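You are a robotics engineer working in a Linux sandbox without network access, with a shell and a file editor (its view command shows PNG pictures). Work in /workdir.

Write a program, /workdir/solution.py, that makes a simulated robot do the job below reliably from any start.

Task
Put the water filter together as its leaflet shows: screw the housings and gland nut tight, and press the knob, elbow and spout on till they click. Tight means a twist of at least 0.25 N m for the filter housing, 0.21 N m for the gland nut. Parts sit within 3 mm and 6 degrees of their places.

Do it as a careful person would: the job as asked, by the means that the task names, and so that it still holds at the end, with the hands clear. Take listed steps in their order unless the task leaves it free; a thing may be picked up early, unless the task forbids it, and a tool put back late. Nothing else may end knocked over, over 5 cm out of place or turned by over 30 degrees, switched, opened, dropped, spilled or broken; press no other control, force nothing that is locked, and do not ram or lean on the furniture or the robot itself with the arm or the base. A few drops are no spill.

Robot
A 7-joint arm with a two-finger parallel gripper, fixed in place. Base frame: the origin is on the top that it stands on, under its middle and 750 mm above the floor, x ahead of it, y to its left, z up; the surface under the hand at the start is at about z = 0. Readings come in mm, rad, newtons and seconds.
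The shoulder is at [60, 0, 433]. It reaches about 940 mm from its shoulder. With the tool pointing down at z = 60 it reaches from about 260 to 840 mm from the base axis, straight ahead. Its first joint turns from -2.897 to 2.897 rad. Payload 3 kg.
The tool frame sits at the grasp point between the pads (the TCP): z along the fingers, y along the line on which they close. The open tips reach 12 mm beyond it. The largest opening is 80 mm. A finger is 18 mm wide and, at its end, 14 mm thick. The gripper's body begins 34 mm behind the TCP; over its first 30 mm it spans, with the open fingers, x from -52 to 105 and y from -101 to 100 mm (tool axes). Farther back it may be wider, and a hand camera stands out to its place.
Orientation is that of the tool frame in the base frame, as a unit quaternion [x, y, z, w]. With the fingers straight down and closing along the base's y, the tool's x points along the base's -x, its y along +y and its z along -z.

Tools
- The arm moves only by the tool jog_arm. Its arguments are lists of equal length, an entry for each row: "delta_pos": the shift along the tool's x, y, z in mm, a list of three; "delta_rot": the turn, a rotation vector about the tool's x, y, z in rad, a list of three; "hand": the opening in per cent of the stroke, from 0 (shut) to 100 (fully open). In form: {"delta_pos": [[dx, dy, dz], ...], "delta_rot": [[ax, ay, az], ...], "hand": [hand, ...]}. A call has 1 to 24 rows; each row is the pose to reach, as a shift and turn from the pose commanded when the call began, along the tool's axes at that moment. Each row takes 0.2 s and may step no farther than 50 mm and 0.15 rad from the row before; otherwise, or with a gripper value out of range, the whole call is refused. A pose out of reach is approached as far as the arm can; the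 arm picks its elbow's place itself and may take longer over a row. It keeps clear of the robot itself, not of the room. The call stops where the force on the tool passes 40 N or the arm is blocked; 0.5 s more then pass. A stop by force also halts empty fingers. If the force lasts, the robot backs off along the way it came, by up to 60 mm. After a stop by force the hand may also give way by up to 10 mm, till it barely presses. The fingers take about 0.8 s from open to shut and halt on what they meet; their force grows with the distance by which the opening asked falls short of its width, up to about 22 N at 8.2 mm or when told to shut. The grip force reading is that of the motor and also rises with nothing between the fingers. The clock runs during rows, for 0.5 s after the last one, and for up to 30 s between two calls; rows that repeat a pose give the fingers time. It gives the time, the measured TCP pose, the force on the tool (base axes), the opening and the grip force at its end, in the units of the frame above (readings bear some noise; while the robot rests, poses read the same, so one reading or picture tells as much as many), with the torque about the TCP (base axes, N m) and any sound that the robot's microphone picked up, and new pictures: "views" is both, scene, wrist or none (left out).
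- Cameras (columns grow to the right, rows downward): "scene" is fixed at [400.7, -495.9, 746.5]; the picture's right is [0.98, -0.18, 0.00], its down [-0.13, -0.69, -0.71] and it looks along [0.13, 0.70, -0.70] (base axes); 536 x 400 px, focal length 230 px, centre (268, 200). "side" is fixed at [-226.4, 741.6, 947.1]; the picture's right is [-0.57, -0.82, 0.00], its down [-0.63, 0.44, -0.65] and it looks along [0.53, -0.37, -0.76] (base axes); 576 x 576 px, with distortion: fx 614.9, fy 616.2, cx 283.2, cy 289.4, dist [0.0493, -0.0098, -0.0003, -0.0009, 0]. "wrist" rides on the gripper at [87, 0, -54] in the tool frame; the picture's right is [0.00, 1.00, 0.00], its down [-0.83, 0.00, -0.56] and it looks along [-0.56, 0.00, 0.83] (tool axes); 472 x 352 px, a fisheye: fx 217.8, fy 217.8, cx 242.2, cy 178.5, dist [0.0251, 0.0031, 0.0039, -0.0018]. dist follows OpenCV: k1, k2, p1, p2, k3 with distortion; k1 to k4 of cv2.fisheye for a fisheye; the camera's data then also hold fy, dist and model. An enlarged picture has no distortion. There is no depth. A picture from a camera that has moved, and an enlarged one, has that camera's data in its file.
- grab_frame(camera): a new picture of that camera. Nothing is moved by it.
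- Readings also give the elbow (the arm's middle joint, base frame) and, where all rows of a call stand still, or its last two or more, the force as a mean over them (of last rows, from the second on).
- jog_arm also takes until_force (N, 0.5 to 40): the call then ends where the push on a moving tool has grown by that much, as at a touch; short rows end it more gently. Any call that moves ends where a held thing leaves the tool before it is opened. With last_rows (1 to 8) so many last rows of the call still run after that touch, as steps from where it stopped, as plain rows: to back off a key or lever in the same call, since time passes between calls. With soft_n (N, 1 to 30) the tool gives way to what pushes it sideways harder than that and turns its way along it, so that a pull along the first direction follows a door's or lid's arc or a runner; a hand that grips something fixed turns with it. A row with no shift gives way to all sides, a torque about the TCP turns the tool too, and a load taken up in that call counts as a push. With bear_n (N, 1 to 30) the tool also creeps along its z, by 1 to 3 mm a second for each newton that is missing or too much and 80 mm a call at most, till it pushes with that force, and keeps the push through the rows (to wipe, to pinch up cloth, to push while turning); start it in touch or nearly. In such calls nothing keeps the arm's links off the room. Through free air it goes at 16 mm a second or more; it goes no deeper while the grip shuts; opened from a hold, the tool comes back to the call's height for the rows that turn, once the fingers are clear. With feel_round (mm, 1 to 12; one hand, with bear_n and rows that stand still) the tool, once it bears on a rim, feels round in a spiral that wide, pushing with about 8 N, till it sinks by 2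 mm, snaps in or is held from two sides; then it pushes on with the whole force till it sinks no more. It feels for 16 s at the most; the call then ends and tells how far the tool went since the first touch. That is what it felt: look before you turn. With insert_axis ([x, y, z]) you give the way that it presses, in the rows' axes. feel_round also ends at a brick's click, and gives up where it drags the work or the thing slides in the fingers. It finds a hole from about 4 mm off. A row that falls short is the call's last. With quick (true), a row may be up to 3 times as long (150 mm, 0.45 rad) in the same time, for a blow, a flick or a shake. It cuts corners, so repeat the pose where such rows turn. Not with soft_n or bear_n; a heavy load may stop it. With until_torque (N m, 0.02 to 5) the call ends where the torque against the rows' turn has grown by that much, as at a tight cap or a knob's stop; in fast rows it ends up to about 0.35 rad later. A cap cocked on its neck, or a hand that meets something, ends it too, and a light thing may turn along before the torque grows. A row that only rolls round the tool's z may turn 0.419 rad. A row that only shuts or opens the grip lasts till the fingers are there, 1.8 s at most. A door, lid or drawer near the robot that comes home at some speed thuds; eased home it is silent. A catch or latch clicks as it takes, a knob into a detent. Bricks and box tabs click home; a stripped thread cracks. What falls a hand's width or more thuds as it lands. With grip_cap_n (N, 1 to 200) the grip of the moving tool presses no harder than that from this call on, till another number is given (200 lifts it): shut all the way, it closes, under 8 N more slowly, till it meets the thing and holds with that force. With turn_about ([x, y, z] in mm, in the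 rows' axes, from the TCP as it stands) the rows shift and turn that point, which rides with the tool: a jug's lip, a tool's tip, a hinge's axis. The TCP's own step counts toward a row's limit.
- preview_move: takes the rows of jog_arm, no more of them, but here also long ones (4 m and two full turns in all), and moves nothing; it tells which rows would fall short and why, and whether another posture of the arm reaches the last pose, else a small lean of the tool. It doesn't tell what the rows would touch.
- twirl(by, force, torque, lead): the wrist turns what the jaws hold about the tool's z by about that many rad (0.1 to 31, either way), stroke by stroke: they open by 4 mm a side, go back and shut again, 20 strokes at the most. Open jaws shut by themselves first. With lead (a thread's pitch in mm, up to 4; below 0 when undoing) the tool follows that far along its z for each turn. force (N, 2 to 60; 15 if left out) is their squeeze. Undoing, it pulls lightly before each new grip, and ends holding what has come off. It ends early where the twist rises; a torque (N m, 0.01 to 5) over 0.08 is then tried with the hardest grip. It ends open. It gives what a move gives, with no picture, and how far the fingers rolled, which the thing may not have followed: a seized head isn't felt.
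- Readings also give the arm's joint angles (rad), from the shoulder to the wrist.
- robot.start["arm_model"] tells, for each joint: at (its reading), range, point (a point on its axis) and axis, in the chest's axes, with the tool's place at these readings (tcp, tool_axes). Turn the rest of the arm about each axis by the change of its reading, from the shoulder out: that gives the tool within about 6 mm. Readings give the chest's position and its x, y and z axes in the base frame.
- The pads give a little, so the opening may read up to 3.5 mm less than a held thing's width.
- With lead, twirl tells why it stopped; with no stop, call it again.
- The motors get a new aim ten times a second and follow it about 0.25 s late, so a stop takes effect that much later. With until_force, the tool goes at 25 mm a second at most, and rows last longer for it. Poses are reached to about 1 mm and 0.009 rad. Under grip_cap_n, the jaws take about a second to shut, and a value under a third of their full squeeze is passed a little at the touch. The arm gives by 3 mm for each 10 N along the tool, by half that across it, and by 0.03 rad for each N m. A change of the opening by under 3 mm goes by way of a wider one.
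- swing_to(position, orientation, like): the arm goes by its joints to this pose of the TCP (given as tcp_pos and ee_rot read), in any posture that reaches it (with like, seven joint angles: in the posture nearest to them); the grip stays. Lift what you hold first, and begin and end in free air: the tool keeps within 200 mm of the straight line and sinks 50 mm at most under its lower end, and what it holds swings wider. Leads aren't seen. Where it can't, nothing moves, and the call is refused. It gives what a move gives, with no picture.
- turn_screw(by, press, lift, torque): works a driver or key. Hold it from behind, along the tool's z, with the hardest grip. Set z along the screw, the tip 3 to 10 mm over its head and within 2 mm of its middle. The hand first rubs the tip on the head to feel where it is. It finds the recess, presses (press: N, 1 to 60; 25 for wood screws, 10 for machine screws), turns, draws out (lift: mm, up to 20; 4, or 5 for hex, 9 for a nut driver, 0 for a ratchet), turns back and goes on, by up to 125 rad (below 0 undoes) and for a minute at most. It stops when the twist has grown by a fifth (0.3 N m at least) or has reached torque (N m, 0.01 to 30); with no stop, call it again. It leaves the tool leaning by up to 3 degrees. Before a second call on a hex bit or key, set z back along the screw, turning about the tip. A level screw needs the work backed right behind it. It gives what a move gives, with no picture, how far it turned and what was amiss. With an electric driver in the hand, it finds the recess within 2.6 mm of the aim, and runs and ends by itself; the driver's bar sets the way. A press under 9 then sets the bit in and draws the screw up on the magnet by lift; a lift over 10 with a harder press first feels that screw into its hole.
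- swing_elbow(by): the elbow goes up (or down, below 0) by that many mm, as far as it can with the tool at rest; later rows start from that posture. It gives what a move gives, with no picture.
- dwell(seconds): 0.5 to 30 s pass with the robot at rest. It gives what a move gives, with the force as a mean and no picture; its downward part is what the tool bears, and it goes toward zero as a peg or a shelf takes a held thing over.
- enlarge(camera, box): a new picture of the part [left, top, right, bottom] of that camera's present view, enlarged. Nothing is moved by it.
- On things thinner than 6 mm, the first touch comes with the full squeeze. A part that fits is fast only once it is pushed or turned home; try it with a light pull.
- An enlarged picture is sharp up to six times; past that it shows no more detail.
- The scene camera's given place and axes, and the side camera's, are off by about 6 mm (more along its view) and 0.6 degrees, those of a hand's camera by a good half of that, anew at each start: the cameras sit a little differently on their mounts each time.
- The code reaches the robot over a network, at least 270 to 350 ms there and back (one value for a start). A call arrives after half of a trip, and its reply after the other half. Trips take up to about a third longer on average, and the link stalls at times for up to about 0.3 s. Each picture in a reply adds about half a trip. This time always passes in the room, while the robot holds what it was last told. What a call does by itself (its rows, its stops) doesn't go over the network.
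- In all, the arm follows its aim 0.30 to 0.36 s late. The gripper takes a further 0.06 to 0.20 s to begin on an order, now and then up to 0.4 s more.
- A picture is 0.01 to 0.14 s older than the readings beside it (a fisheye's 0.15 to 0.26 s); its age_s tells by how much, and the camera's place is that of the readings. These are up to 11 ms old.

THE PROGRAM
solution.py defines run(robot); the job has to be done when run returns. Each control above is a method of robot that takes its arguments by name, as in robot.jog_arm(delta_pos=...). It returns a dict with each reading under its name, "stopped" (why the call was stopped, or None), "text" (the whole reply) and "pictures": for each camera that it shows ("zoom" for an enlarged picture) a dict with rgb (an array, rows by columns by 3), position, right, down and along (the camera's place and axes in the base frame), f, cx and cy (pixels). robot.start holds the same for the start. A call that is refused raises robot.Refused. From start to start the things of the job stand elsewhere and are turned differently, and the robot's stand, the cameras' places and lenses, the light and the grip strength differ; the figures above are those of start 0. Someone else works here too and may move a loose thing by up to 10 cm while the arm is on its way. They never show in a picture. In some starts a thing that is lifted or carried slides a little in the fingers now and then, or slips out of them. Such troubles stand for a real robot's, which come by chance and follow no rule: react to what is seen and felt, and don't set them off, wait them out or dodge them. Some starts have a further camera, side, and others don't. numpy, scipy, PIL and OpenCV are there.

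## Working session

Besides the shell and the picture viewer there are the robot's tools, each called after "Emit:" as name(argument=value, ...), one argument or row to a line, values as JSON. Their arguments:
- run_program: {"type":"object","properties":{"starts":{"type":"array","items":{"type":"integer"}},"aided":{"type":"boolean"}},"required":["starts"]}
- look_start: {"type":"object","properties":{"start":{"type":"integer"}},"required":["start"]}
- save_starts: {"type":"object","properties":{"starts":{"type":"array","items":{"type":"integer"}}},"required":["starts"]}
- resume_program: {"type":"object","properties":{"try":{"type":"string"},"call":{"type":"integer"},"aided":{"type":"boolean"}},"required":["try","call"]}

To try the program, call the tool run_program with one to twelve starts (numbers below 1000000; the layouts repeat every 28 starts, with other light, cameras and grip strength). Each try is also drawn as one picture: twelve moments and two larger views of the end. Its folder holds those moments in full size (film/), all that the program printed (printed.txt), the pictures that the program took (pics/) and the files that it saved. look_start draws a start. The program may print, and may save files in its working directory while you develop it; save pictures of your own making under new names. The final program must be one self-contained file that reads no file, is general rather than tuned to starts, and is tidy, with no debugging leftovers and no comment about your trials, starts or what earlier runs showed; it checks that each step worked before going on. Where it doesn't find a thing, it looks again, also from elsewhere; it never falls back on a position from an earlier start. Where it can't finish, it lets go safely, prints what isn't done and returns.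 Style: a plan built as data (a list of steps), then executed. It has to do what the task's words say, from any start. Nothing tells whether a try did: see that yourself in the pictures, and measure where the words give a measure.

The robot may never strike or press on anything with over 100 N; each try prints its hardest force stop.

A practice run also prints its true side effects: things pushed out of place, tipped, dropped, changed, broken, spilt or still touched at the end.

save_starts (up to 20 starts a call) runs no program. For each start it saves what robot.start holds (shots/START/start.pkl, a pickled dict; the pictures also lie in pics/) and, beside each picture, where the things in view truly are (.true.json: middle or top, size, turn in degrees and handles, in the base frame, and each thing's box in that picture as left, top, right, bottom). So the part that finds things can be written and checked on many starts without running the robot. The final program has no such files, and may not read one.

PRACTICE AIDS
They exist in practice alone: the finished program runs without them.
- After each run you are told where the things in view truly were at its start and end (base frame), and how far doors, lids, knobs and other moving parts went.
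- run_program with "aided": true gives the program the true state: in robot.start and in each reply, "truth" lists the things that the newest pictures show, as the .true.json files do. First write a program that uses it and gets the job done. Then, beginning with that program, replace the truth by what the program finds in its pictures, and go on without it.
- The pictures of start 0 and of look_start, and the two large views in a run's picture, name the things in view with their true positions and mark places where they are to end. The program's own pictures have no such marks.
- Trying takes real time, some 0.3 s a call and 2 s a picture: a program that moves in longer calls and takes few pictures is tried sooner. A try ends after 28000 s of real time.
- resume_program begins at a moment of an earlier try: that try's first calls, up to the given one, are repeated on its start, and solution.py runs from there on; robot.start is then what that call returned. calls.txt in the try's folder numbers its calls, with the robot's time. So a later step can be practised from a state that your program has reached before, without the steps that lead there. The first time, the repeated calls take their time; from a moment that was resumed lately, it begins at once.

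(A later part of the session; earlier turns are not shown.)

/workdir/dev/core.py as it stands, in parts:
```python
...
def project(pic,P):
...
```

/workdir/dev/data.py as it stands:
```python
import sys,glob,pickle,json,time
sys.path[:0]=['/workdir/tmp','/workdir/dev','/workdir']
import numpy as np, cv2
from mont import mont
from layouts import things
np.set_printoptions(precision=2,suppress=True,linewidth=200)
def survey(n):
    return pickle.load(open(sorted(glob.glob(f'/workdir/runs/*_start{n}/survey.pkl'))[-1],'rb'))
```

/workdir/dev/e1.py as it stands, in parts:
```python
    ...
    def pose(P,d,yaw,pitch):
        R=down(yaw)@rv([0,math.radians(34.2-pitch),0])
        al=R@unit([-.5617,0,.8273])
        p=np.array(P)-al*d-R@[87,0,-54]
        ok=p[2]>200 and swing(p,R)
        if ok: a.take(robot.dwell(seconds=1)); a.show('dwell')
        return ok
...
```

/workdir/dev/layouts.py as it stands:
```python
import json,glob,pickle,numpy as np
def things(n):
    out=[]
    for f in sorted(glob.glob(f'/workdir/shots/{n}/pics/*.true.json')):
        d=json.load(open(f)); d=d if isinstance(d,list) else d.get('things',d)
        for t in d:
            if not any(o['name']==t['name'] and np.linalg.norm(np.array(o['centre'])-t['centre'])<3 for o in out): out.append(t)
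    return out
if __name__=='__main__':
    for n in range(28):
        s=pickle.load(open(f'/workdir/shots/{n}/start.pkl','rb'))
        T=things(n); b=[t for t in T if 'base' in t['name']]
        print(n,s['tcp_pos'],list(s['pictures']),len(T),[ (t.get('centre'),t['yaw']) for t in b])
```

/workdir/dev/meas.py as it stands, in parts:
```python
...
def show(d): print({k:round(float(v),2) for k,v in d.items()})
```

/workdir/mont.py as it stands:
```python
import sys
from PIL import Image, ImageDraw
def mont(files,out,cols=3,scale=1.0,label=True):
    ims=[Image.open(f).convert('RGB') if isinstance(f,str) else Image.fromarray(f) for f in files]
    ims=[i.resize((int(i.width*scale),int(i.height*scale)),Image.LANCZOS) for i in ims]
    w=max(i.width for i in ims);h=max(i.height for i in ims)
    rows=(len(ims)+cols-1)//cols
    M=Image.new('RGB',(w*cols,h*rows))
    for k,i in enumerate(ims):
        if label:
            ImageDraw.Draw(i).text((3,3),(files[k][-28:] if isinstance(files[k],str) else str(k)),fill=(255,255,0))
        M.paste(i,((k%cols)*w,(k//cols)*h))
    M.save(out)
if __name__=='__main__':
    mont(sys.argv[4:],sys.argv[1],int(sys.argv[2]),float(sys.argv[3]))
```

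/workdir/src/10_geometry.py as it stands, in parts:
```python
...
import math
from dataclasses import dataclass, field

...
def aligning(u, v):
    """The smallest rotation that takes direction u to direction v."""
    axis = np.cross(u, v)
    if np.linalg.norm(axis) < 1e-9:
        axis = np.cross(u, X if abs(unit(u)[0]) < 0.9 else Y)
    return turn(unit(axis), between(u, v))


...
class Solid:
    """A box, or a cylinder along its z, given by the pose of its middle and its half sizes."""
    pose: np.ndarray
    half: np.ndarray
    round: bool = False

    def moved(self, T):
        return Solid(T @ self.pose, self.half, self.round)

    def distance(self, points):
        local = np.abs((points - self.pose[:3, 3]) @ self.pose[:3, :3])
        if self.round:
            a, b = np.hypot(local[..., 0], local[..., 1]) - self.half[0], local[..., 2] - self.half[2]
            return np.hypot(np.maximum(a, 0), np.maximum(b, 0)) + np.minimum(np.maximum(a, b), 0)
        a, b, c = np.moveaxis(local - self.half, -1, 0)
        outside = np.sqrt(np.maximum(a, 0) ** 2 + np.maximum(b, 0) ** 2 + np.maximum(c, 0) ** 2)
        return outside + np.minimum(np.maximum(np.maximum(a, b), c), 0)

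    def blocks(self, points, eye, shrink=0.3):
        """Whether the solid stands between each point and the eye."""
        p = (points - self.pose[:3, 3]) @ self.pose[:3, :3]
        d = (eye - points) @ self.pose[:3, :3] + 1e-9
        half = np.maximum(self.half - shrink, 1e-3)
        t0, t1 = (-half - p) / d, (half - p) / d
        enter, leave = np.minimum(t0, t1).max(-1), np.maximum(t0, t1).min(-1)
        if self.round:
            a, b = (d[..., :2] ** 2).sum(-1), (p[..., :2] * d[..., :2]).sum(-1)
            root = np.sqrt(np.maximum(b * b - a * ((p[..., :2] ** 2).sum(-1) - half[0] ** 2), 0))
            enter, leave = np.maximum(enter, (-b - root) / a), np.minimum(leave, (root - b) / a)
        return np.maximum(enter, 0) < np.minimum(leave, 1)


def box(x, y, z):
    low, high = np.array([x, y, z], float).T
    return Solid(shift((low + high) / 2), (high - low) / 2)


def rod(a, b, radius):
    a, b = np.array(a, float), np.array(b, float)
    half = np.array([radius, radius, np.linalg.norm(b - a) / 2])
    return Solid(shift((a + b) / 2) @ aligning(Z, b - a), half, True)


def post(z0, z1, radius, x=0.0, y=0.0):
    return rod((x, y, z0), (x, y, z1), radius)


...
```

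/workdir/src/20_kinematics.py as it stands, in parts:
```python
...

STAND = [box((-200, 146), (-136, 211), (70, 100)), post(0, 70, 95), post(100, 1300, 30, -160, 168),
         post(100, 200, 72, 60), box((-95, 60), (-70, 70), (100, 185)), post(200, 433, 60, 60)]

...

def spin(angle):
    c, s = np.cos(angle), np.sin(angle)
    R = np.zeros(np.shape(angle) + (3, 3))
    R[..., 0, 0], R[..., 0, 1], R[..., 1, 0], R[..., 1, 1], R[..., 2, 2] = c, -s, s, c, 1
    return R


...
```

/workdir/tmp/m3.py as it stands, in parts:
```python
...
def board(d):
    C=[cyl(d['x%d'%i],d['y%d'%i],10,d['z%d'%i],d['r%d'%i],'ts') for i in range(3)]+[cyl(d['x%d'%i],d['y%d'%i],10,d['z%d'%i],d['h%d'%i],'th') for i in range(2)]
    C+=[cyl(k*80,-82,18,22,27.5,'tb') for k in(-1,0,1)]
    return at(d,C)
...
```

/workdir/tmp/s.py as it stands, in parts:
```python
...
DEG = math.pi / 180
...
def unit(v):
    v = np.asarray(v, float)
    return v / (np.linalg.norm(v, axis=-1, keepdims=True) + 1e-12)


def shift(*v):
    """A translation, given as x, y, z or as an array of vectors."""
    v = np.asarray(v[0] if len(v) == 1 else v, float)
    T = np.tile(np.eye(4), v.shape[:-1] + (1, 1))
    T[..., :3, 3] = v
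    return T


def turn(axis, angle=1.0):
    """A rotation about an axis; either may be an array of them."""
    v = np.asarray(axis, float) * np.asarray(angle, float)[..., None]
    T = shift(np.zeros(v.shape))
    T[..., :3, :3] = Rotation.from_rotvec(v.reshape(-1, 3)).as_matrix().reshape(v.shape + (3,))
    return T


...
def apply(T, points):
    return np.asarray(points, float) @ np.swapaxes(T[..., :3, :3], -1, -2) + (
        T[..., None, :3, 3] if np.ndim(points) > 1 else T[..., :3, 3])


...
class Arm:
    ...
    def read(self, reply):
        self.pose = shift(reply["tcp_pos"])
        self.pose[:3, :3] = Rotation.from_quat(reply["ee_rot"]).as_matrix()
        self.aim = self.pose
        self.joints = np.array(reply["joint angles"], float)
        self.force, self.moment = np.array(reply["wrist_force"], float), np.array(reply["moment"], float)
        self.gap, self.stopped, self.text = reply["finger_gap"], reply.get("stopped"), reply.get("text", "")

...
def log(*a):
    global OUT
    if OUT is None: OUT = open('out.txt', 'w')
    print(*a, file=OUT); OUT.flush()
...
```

View /workdir/tmp/a.png

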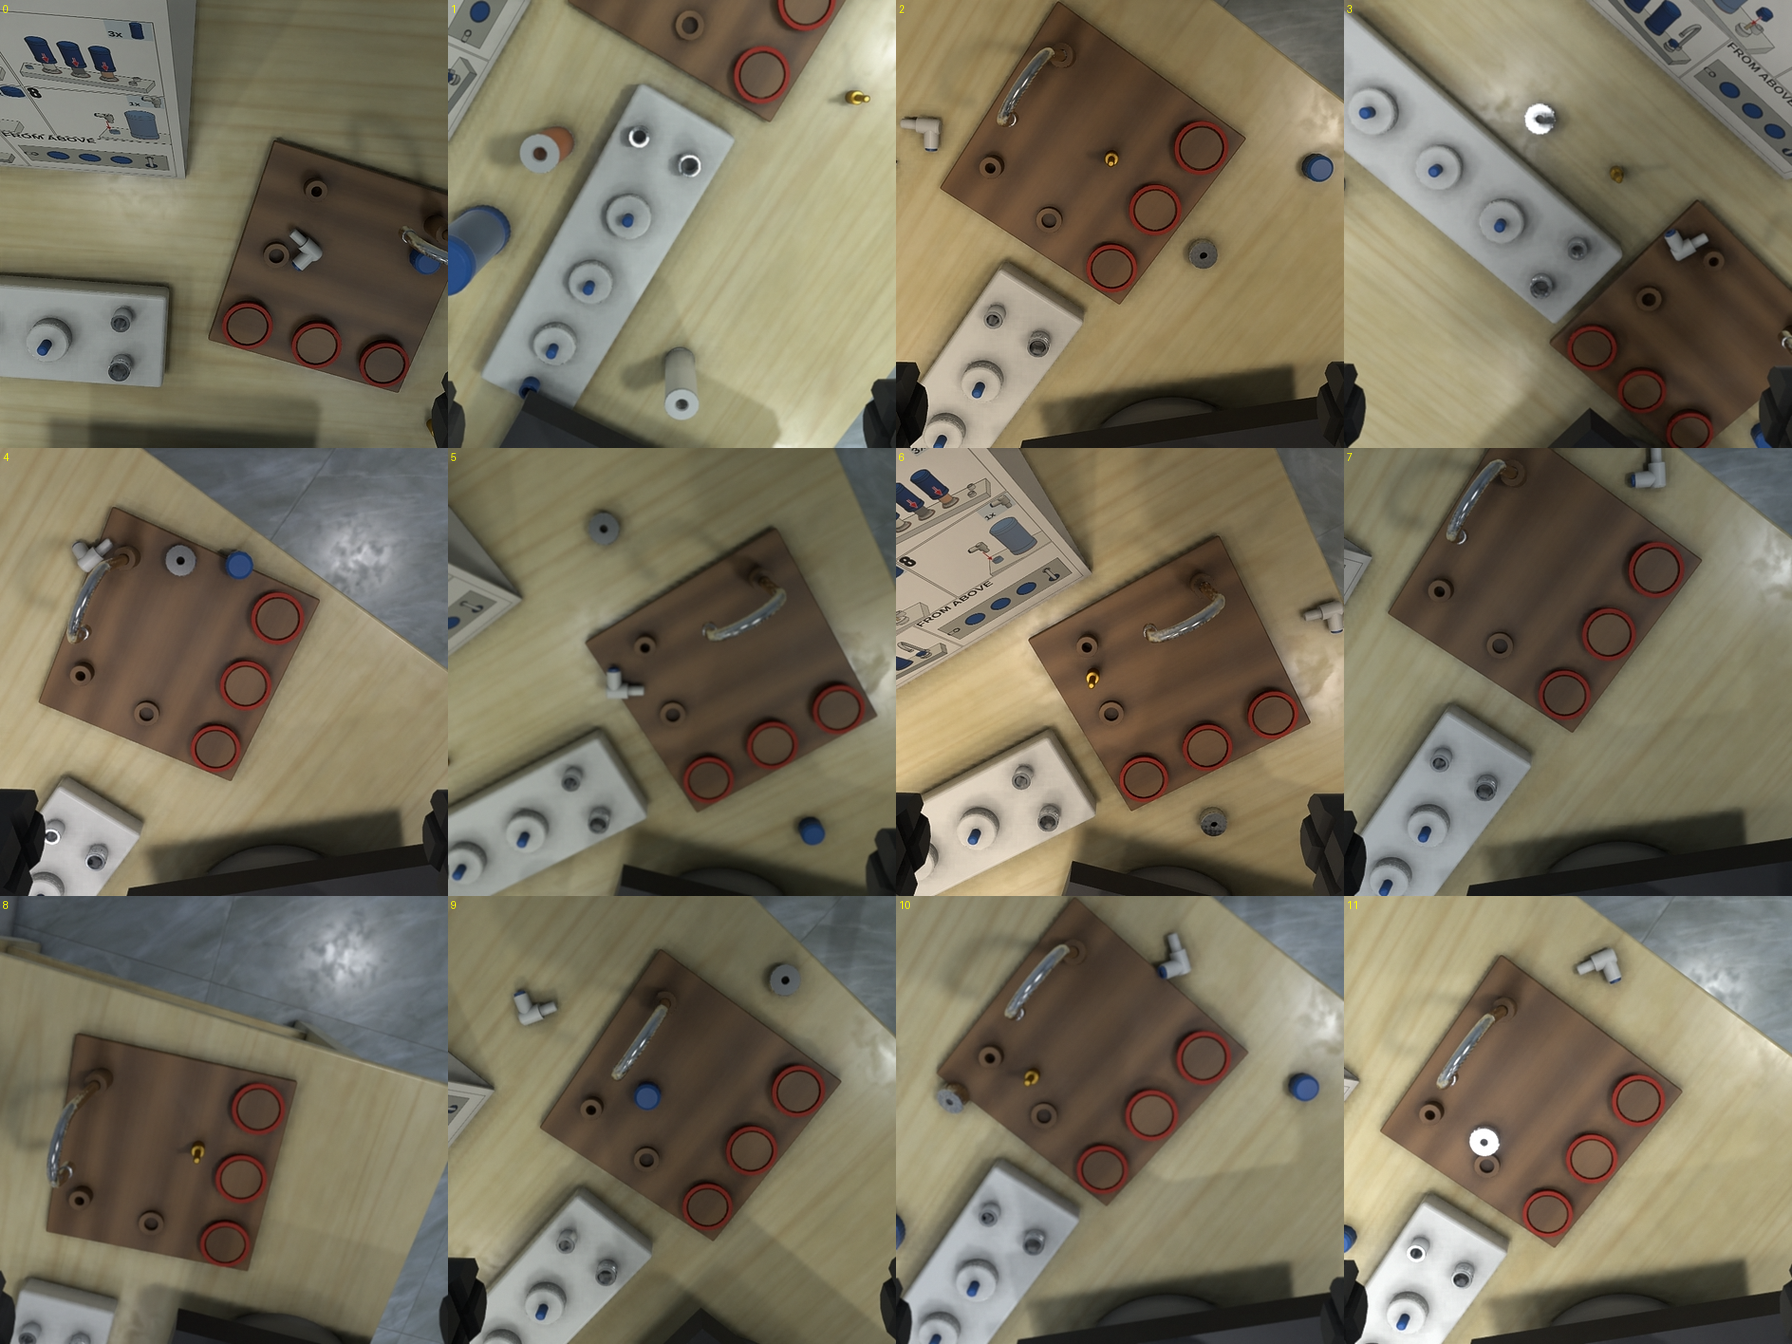

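```bash
cd /workdir; cat > tmp/t.py <<'EOF'
import sys; sys.path.insert(0,'/workdir/dev')
from data import *
from core import project
from s import *
def chroma(rgb):
    I=np.log(rgb.astype(np.float32)+8); return np.stack([I.mean(-1),I[...,0]-I[...,1],I[...,2]-I[...,1]],-1)
for n in range(12):
    d=survey(n); V=[v for v in d['views'] if v['tag'] in('inner','outer')]; out={}
    ring=np.array([t['centre'] for t in d['known'] if 'ring' in t['name']]); yaw=[t['yaw'] for t in d['known'] if 'ring' in t['name']][0]
    BD=shift(ring.mean(0)*(1,1,0))@turn(Z,yaw*DEG)@shift(0,82,0)
    def add(k,P,side=None):
        for v in V:
            p=v['pic']; Q=np.array(P,float)
            if side: Q=Q+side*unit((p['position']-Q)*(1,1,0))
            uv=project(p,Q[None])[0]
            if (uv>20).all() and (uv<450).all(): out.setdefault(k,[]).append(chroma(cv2.blur(p['rgb'],(3,3)))[int(uv[1]),int(uv[0])])
    add('board',apply(BD,(0,-30,10))); add('board',apply(BD,(20,30,10)))
    for t in d['known']:
        c=np.array(t['centre']); nm=t['name']; top=c+(0,0,t['size'][2]/2)
        if 'housing' in nm: add('htop',top); add('hside',c,27); add('table',c*(1,1,0),60)
        if 'cartridge' in nm: add('cap',top,11); add(nm[:5],c-(0,0,15),17); add('table',c*(1,1,0),50)
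        if 'knob' in nm: add('knob',top)
        if 'nut' in nm: add('nut',top,10)
        if 'spindle' in nm: add('spin',c)
        if 'elbow' in nm: add('elbow',c)
        if 'ring' in nm: add('ring',top,25)
    m={k:np.median(v,0) for k,v in out.items()}; w=m['cap']
    if n==0: keys=sorted(m); print(' '*17,'  '.join(f'{k:>15}' for k in keys if k!='cap'))
    print(f'{n:2} {w[0]:.1f} {w[1]:5.2f} {w[2]:5.2f} |','|'.join('%4.1f %5.2f %5.2f'%tuple(m[k]-w) if k in m else ' '*16 for k in keys if k!='cap'))
EOF
python3 tmp/t.py
```

```text
                            black            board            elbow            hside             htop             knob              nut            orang             ring             spin            table            white
 0 5.0 -0.04 -0.01 | -1.4  0.04 -0.03|-0.5  0.20 -0.21|-0.1  0.01 -0.01|-0.7 -0.11  0.12|-0.5 -0.37  0.46|-0.5 -0.24  0.35|-1.5 -0.01 -0.01|-0.7  0.37 -0.32|-1.6  0.98 -0.18|-1.2  0.31 -1.13|-0.1  0.06 -0.22|-0.5  0.05 -0.13
 1 5.0 -0.04 -0.02 | -1.1  0.02 -0.08|-0.5  0.23 -0.27|-0.0  0.00 -0.01|-0.5 -0.05  0.10|-0.5 -0.40  0.48|-0.7 -0.52  0.51|-0.1 -0.03  0.02|-0.8  0.35 -0.32|-0.8  0.46 -0.22|-0.3  0.13 -0.41|-0.0  0.06 -0.20|-0.2  0.03 -0.11
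 2 5.1  0.05 -0.10 | -1.7  0.02 -0.12|-0.7  0.22 -0.22|-0.7  0.04 -0.14|-0.9 -0.07  0.08|-0.5 -0.29  0.39|-0.6 -0.25  0.37|-0.3 -0.01  0.03|-0.8  0.42 -0.36|-1.1  0.88 -0.14|-1.2  0.38 -0.97|-0.2  0.07 -0.22|-0.5  0.05 -0.12
 3 5.1 -0.02  0.01 | -1.6  0.01 -0.05|-0.8  0.23 -0.24|-1.1  0.09 -0.08|-0.7 -0.07  0.09|-0.6 -0.44  0.47|-0.6 -0.24  0.38|-0.4 -0.01  0.01|-0.7  0.39 -0.32|-1.3  0.96 -0.17|-1.2  0.26 -0.84|-0.1  0.06 -0.22|-0.2  0.04 -0.12
 4 5.0  0.00  0.01 | -1.5  0.03 -0.06|-0.4  0.20 -0.20|-0.5  0.01 -0.03|-0.7 -0.07  0.09|-0.5 -0.38  0.47|-0.5 -0.34  0.43|-0.3  0.02  0.00|-0.7  0.38 -0.35|-0.8  0.86 -0.17|-0.2  0.17 -0.50| 0.0  0.07 -0.22|-0.3  0.07 -0.12
 5 5.1 -0.04 -0.02 | -1.7  0.06 -0.06|-0.7  0.20 -0.21|-1.5  0.10 -0.11|-0.7 -0.04  0.05|-0.6 -0.44  0.46|-0.9 -0.41  0.45|-0.6 -0.02 -0.00|-0.7  0.20 -0.23|-1.6  0.93 -0.23|-1.1  0.28 -0.99|-0.1  0.07 -0.25|-0.4  0.05 -0.12
 6 5.1  0.04 -0.08 | -1.6  0.04 -0.09|-0.7  0.21 -0.21|-0.1  0.01 -0.02|-0.5 -0.04  0.07|-0.6 -0.39  0.46|-0.8 -0.37  0.45|-0.5  0.00 -0.01|-0.8  0.40 -0.36|-1.6  0.88 -0.20|-0.8  0.25 -0.77|-0.1  0.08 -0.24|-0.2  0.05 -0.12
 7 4.8 -0.05  0.02 | -1.6  0.05 -0.06|-0.5  0.22 -0.22|-0.2  0.01 -0.01|-0.6 -0.06  0.10|-0.6 -0.43  0.49|-0.7 -0.47  0.49|-0.5  0.03 -0.15|-0.6  0.47 -0.41|-0.9  0.61 -0.20|-0.3  0.19 -0.60|-0.1  0.08 -0.22|-0.3  0.05 -0.11
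 8 5.0 -0.03  0.03 | -1.5  0.03 -0.06|-0.6  0.22 -0.23|-0.4  0.04 -0.08|-0.7 -0.06  0.07|-0.6 -0.45  0.48|-0.7 -0.44  0.48|-0.1  0.01 -0.01|-0.8  0.32 -0.28|-1.0  0.96 -0.17|-1.6  0.47 -1.20|-0.1  0.07 -0.24|-0.4  0.04 -0.12
 9 5.1 -0.03 -0.02 | -1.5  0.03 -0.07|-0.8  0.19 -0.20|-0.4  0.00 -0.03|-0.5 -0.04  0.06|-0.5 -0.37  0.46|-0.7 -0.26  0.38|-0.7 -0.02 -0.00|-0.7  0.42 -0.35|-1.4  0.72 -0.20|-0.5  0.23 -0.77|-0.1  0.07 -0.23|-0.5  0.05 -0.12
10 5.1 -0.04  0.03 | -1.4  0.02 -0.06|-0.6  0.23 -0.24|-0.7  0.02 -0.04|-0.7 -0.07  0.09|-0.6 -0.43  0.47|-0.5 -0.27  0.40|-0.6  0.04 -0.03|-0.8  0.42 -0.39|-0.9  0.88 -0.15|-1.6  0.39 -1.47|-0.1  0.08 -0.24|-0.3  0.04 -0.09
11 5.3 -0.02  0.00 | -1.6  0.04 -0.06|-0.7  0.21 -0.22|-0.6  0.08 -0.23|-0.6 -0.05  0.06|-0.6 -0.37  0.44|-0.5 -0.32  0.43|-0.0 -0.00  0.02|-0.7  0.45 -0.41|-1.0  0.86 -0.15|-1.1  0.25 -0.92|-0.1  0.07 -0.23|-0.3  0.04 -0.11
```

```bash
cd /workdir
python3 - <<'EOF'
import sys; sys.path.insert(0,'dev')
from data import *
ims=[]
for n in range(12):
    d=survey(n); ims+= [v['pic']['rgb'][156:316,156:316] for v in d['views'] if v['tag'] not in('inner','outer')]
mont(ims,'tmp/a.png',12,1)
d=survey(8); mont([v['pic']['rgb'] for v in d['views'] if v['tag'] in('outer',)][3:9],'tmp/b.png',3,1)
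EOF
```

```text
(no output)
```

View /workdir/tmp/a.png

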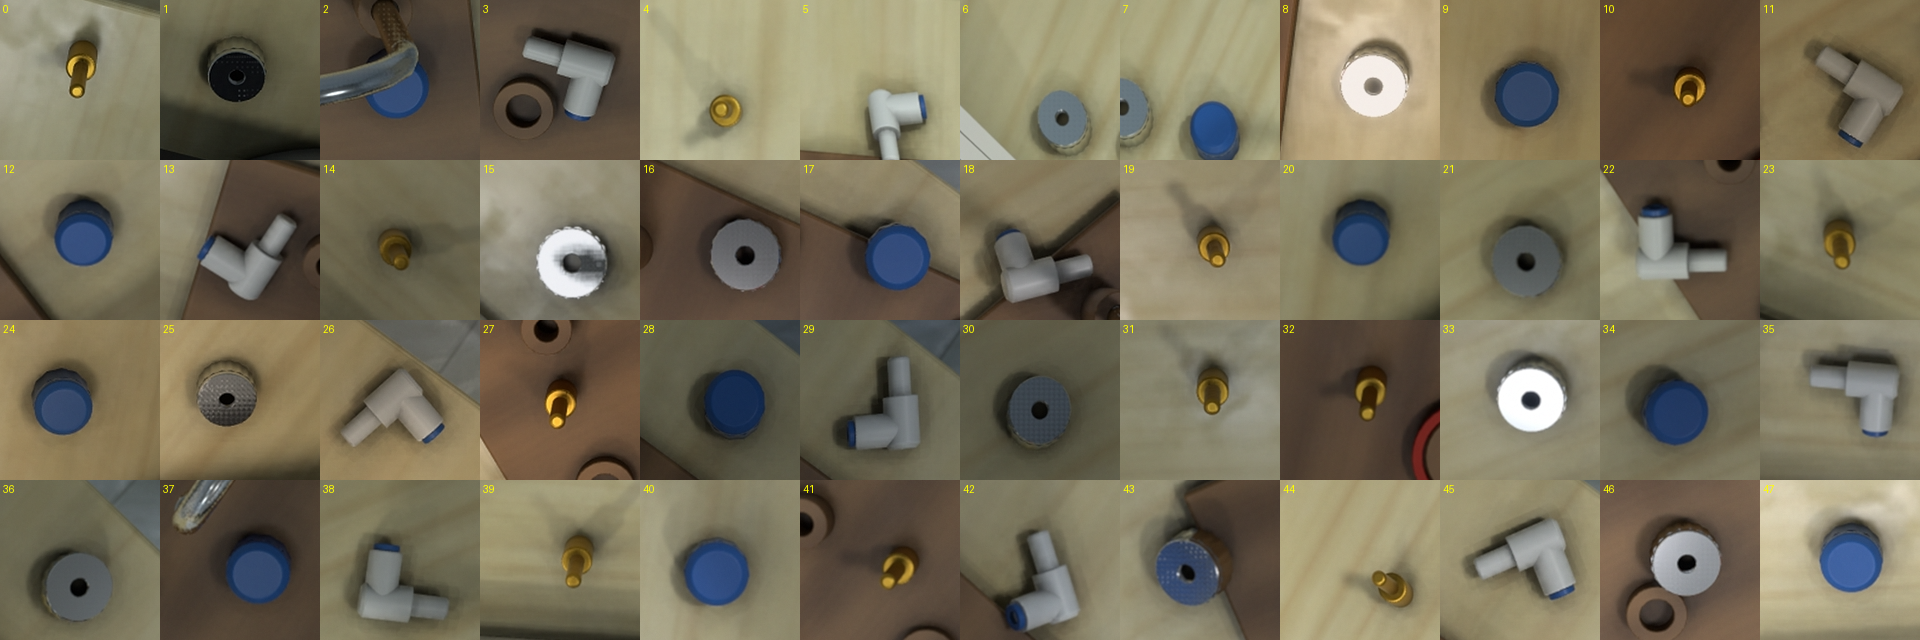

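View /workdir/tmp/b.png

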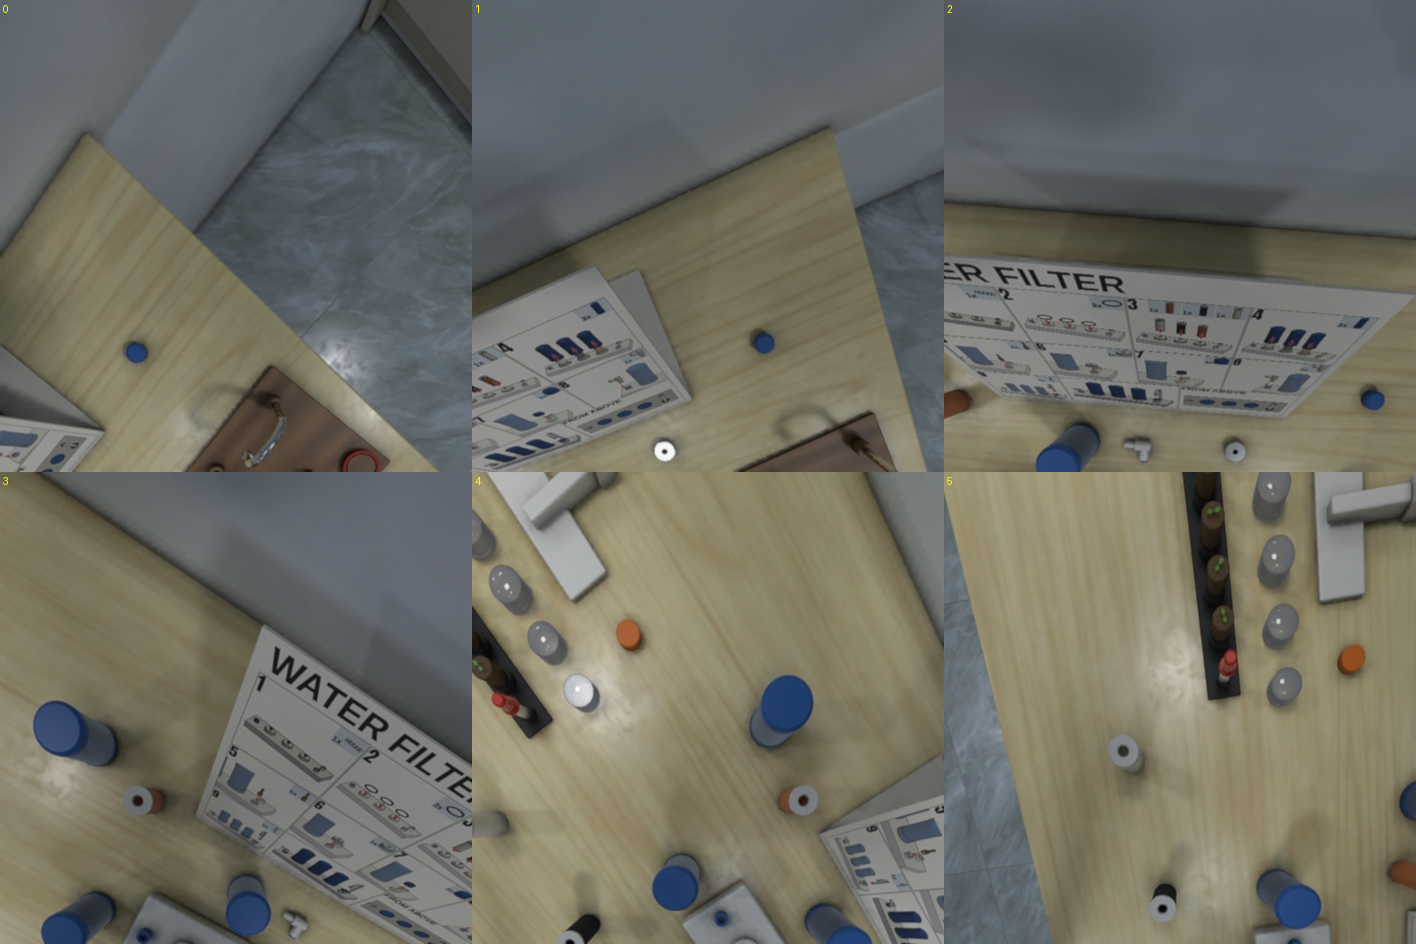

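```bash
cd /workdir; python3 - <<'EOF'
s=open('src/10_geometry.py').read()
s=s.replace('''    round: bool = False

    def moved(self, T):
        return Solid(T @ self.pose, self.half, self.round)
''','''    round: bool = False
    colour: str = None
    rims: bool = True

    def moved(self, T):
        return replace(self, pose=T @ self.pose)
''')
s=s.replace("from dataclasses import dataclass, field","from dataclasses import dataclass, field, replace")
s=s.replace('''def box(x, y, z):
    low, high = np.array([x, y, z], float).T
    return Solid(shift((low + high) / 2), (high - low) / 2)


def rod(a, b, radius):
    a, b = np.array(a, float), np.array(b, float)
    half = np.array([radius, radius, np.linalg.norm(b - a) / 2])
    return Solid(shift((a + b) / 2) @ aligning(Z, b - a), half, True)


def post(z0, z1, radius, x=0.0, y=0.0):
    return rod((x, y, z0), (x, y, z1), radius)
''','''def box(x, y, z, colour=None):
    low, high = np.array([x, y, z], float).T
    return Solid(shift((low + high) / 2), (high - low) / 2, False, colour)


def rod(a, b, radius, colour=None, rims=True):
    a, b = np.array(a, float), np.array(b, float)
    half = np.array([radius, radius, np.linalg.norm(b - a) / 2])
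    return Solid(shift((a + b) / 2) @ aligning(Z, b - a), half, True, colour, rims)


def post(z0, z1, radius, colour=None, at=(0, 0)):
    return rod((*at, z0), (*at, z1), radius, colour)


def disc(z, radius, colour=None, at=(0, 0)):
    return post(z, z + 0.01, radius, colour, at)


def hidden(points, eye, solids, shrink=0.3):
    """Whether any of the solids stands between each point and the eye."""
    found = np.zeros(points.shape[:-1], bool)
    for solid in solids:
        if solid.half[2] > 0.1:
            found |= solid.blocks(points, eye, shrink)
    return found
''')
s=s.replace("def blocks(self, points, eye, shrink=0.3):","def blocks(self, points, eye, shrink):").replace('''        """Whether the solid stands between each point and the eye."""\n''','')
open('src/10_geometry.py','w').write(s)
s=open('src/20_kinematics.py').read()
s=s.replace("post(100, 1300, 30, -160, 168),","post(100, 1300, 30, at=(-160, 168)),").replace("post(100, 200, 72, 60)","post(100, 200, 72, at=(60, 0))").replace("post(200, 433, 60, 60)","post(200, 433, 60, at=(60, 0))")
s=s.replace('''def spin(angle):''','''def hand_solids(gap):
    """What of the hand can stand in its camera's way, in the tool frame."""
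    finger = [box((-10, 10), (gap / 2, gap / 2 + 15), (-10, 12.5)), box((-12, 12), (gap / 2 + 3, gap / 2 + 26), (-36, -8))]
    return [box((-24, 24), (-102, 102), (-100, -33))] + finger + [solid.moved(turn(Z, math.pi)) for solid in finger]


def spin(angle):''')
open('src/20_kinematics.py','w').write(s.rstrip()+'\n')
EOF
cat > src/25_outline.py <<'EOF'


# ---------------------------------------------------------------- how things look

# Bounds on brightness, red over green and blue over green, as logarithms, against white.
COLOURS = {
    "blue": ((-9, -9, 0.2), (9, -0.14, 9)),
    "red": ((-9, 0.42, -0.36), (9, 9, 9)),
    "brass": ((-9, -9, -9), (9, 0.6, -0.46)),
    "orange": ((-9, 0.22, -0.65), (9, 0.7, -0.17)),
    "brown": ((-9, 0.14, -0.4), (9, 0.36, -0.08)),
    "grey": ((-9, -0.12, -0.13), (9, 0.1, 0.14)),
    "pale": ((-0.85, -0.1, -0.19), (9, 0.12, 0.1)),
    "black": ((-9, -0.12, -0.2), (-0.9, 0.14, 0.12)),
    None: ((9, 9, 9), (9, 9, 9)),
}


def likeness(tones, bounds):
    """How well tones (..., 3) keep within a colour's bounds (..., 2, 3), from 0 to 1."""
    inside = np.minimum(tones - bounds[..., 0, :], bounds[..., 1, :] - tones) / np.float32((0.3, 0.08, 0.08))
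    return np.clip(np.minimum(np.minimum(inside[..., 0], inside[..., 1]), inside[..., 2]) + 0.5, 0, 1)


def edge_samples(solid):
    """Rows of (point, direction, normals of the two faces, signed radius if on a flank), in the solid's frame."""
    def spread(half, pitch):
        count = int(np.clip(2 * half / pitch, 1, 24))
        return ((np.arange(count) + 0.5) / count * 2 - 1) * half

    if not solid.round:
        axes = np.eye(3)
        return [(axes[i] * t + solid.half * (a * axes[i - 1] + b * axes[i - 2]), axes[i], a * axes[i - 1], b * axes[i - 2], 0)
                for i in range(3) for a in (-1, 1) for b in (-1, 1) for t in spread(solid.half[i], 12)]
    radius, _, half = solid.half
    flat = half < 0.1
    outward = spin(spread(math.pi, 1 / max(radius / 4, 2.6))) @ X
    rims = [(radius * n + end * half * Z, np.cross(Z, n), n * (not flat) - 1e-3 * Z * flat + 1e-5 * n, end * Z, 0)
            for end in ((1,) if flat else (-1, 1)) for n in outward if solid.rims]
    return rims + [(z * Z, Z, X, X, side * radius) for z in spread(half, 3 + radius / 5) for side in (-1, 1) if half > 1.5]


class Outline:
    """Samples of the edges that a set of solids can show."""

    def __init__(self, solids):
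        self.solids = solids
        rows = [(apply(solid.pose, point), *(solid.pose[:3, :3] @ v for v in vectors), radius,
                 min(0.45 * solid.half[:2].min(), 2.5 if solid.round else 8), COLOURS[solid.colour], solid.colour is not None)
                for solid in solids for point, *vectors, radius in edge_samples(solid)]
        (self.points, self.directions, self.first, self.second, self.flank,
         self.inset, self.bounds, self.coloured) = (np.array(column) for column in zip(*rows))

    def seen_from(self, eye):
        """For eyes (..., 3): the samples, the outward normals square to the line of sight,
        which samples face the eye, and which of them border on the background."""
        sight = eye[..., None, :] - self.points
        across = sight - (sight * self.directions).sum(-1, keepdims=True) * self.directions
        near = np.minimum(np.abs(self.flank) / np.linalg.norm(across, axis=-1), 1)[..., None]
        aside = np.sign(self.flank)[:, None] * np.sqrt(1 - near ** 2)
        flank = near * unit(across) + aside * np.cross(self.directions, unit(across))
        points = self.points + np.abs(self.flank)[:, None] * flank
        normals = unit(np.cross(self.directions, eye[..., None, :] - points))
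        on_flank = self.flank != 0
        first, second = (sight * self.first).sum(-1) > 0, (sight * self.second).sum(-1) > 0
        outward = np.where(on_flank[:, None], flank, np.where(self.flat[:, None], self.first, self.first + self.second))
        normals *= np.sign((normals * outward).sum(-1, keepdims=True))
        return points, normals, np.where(on_flank, near[..., 0] < 1, first | second), on_flank | (first != second)
EOF
```

```text
(no output)
```

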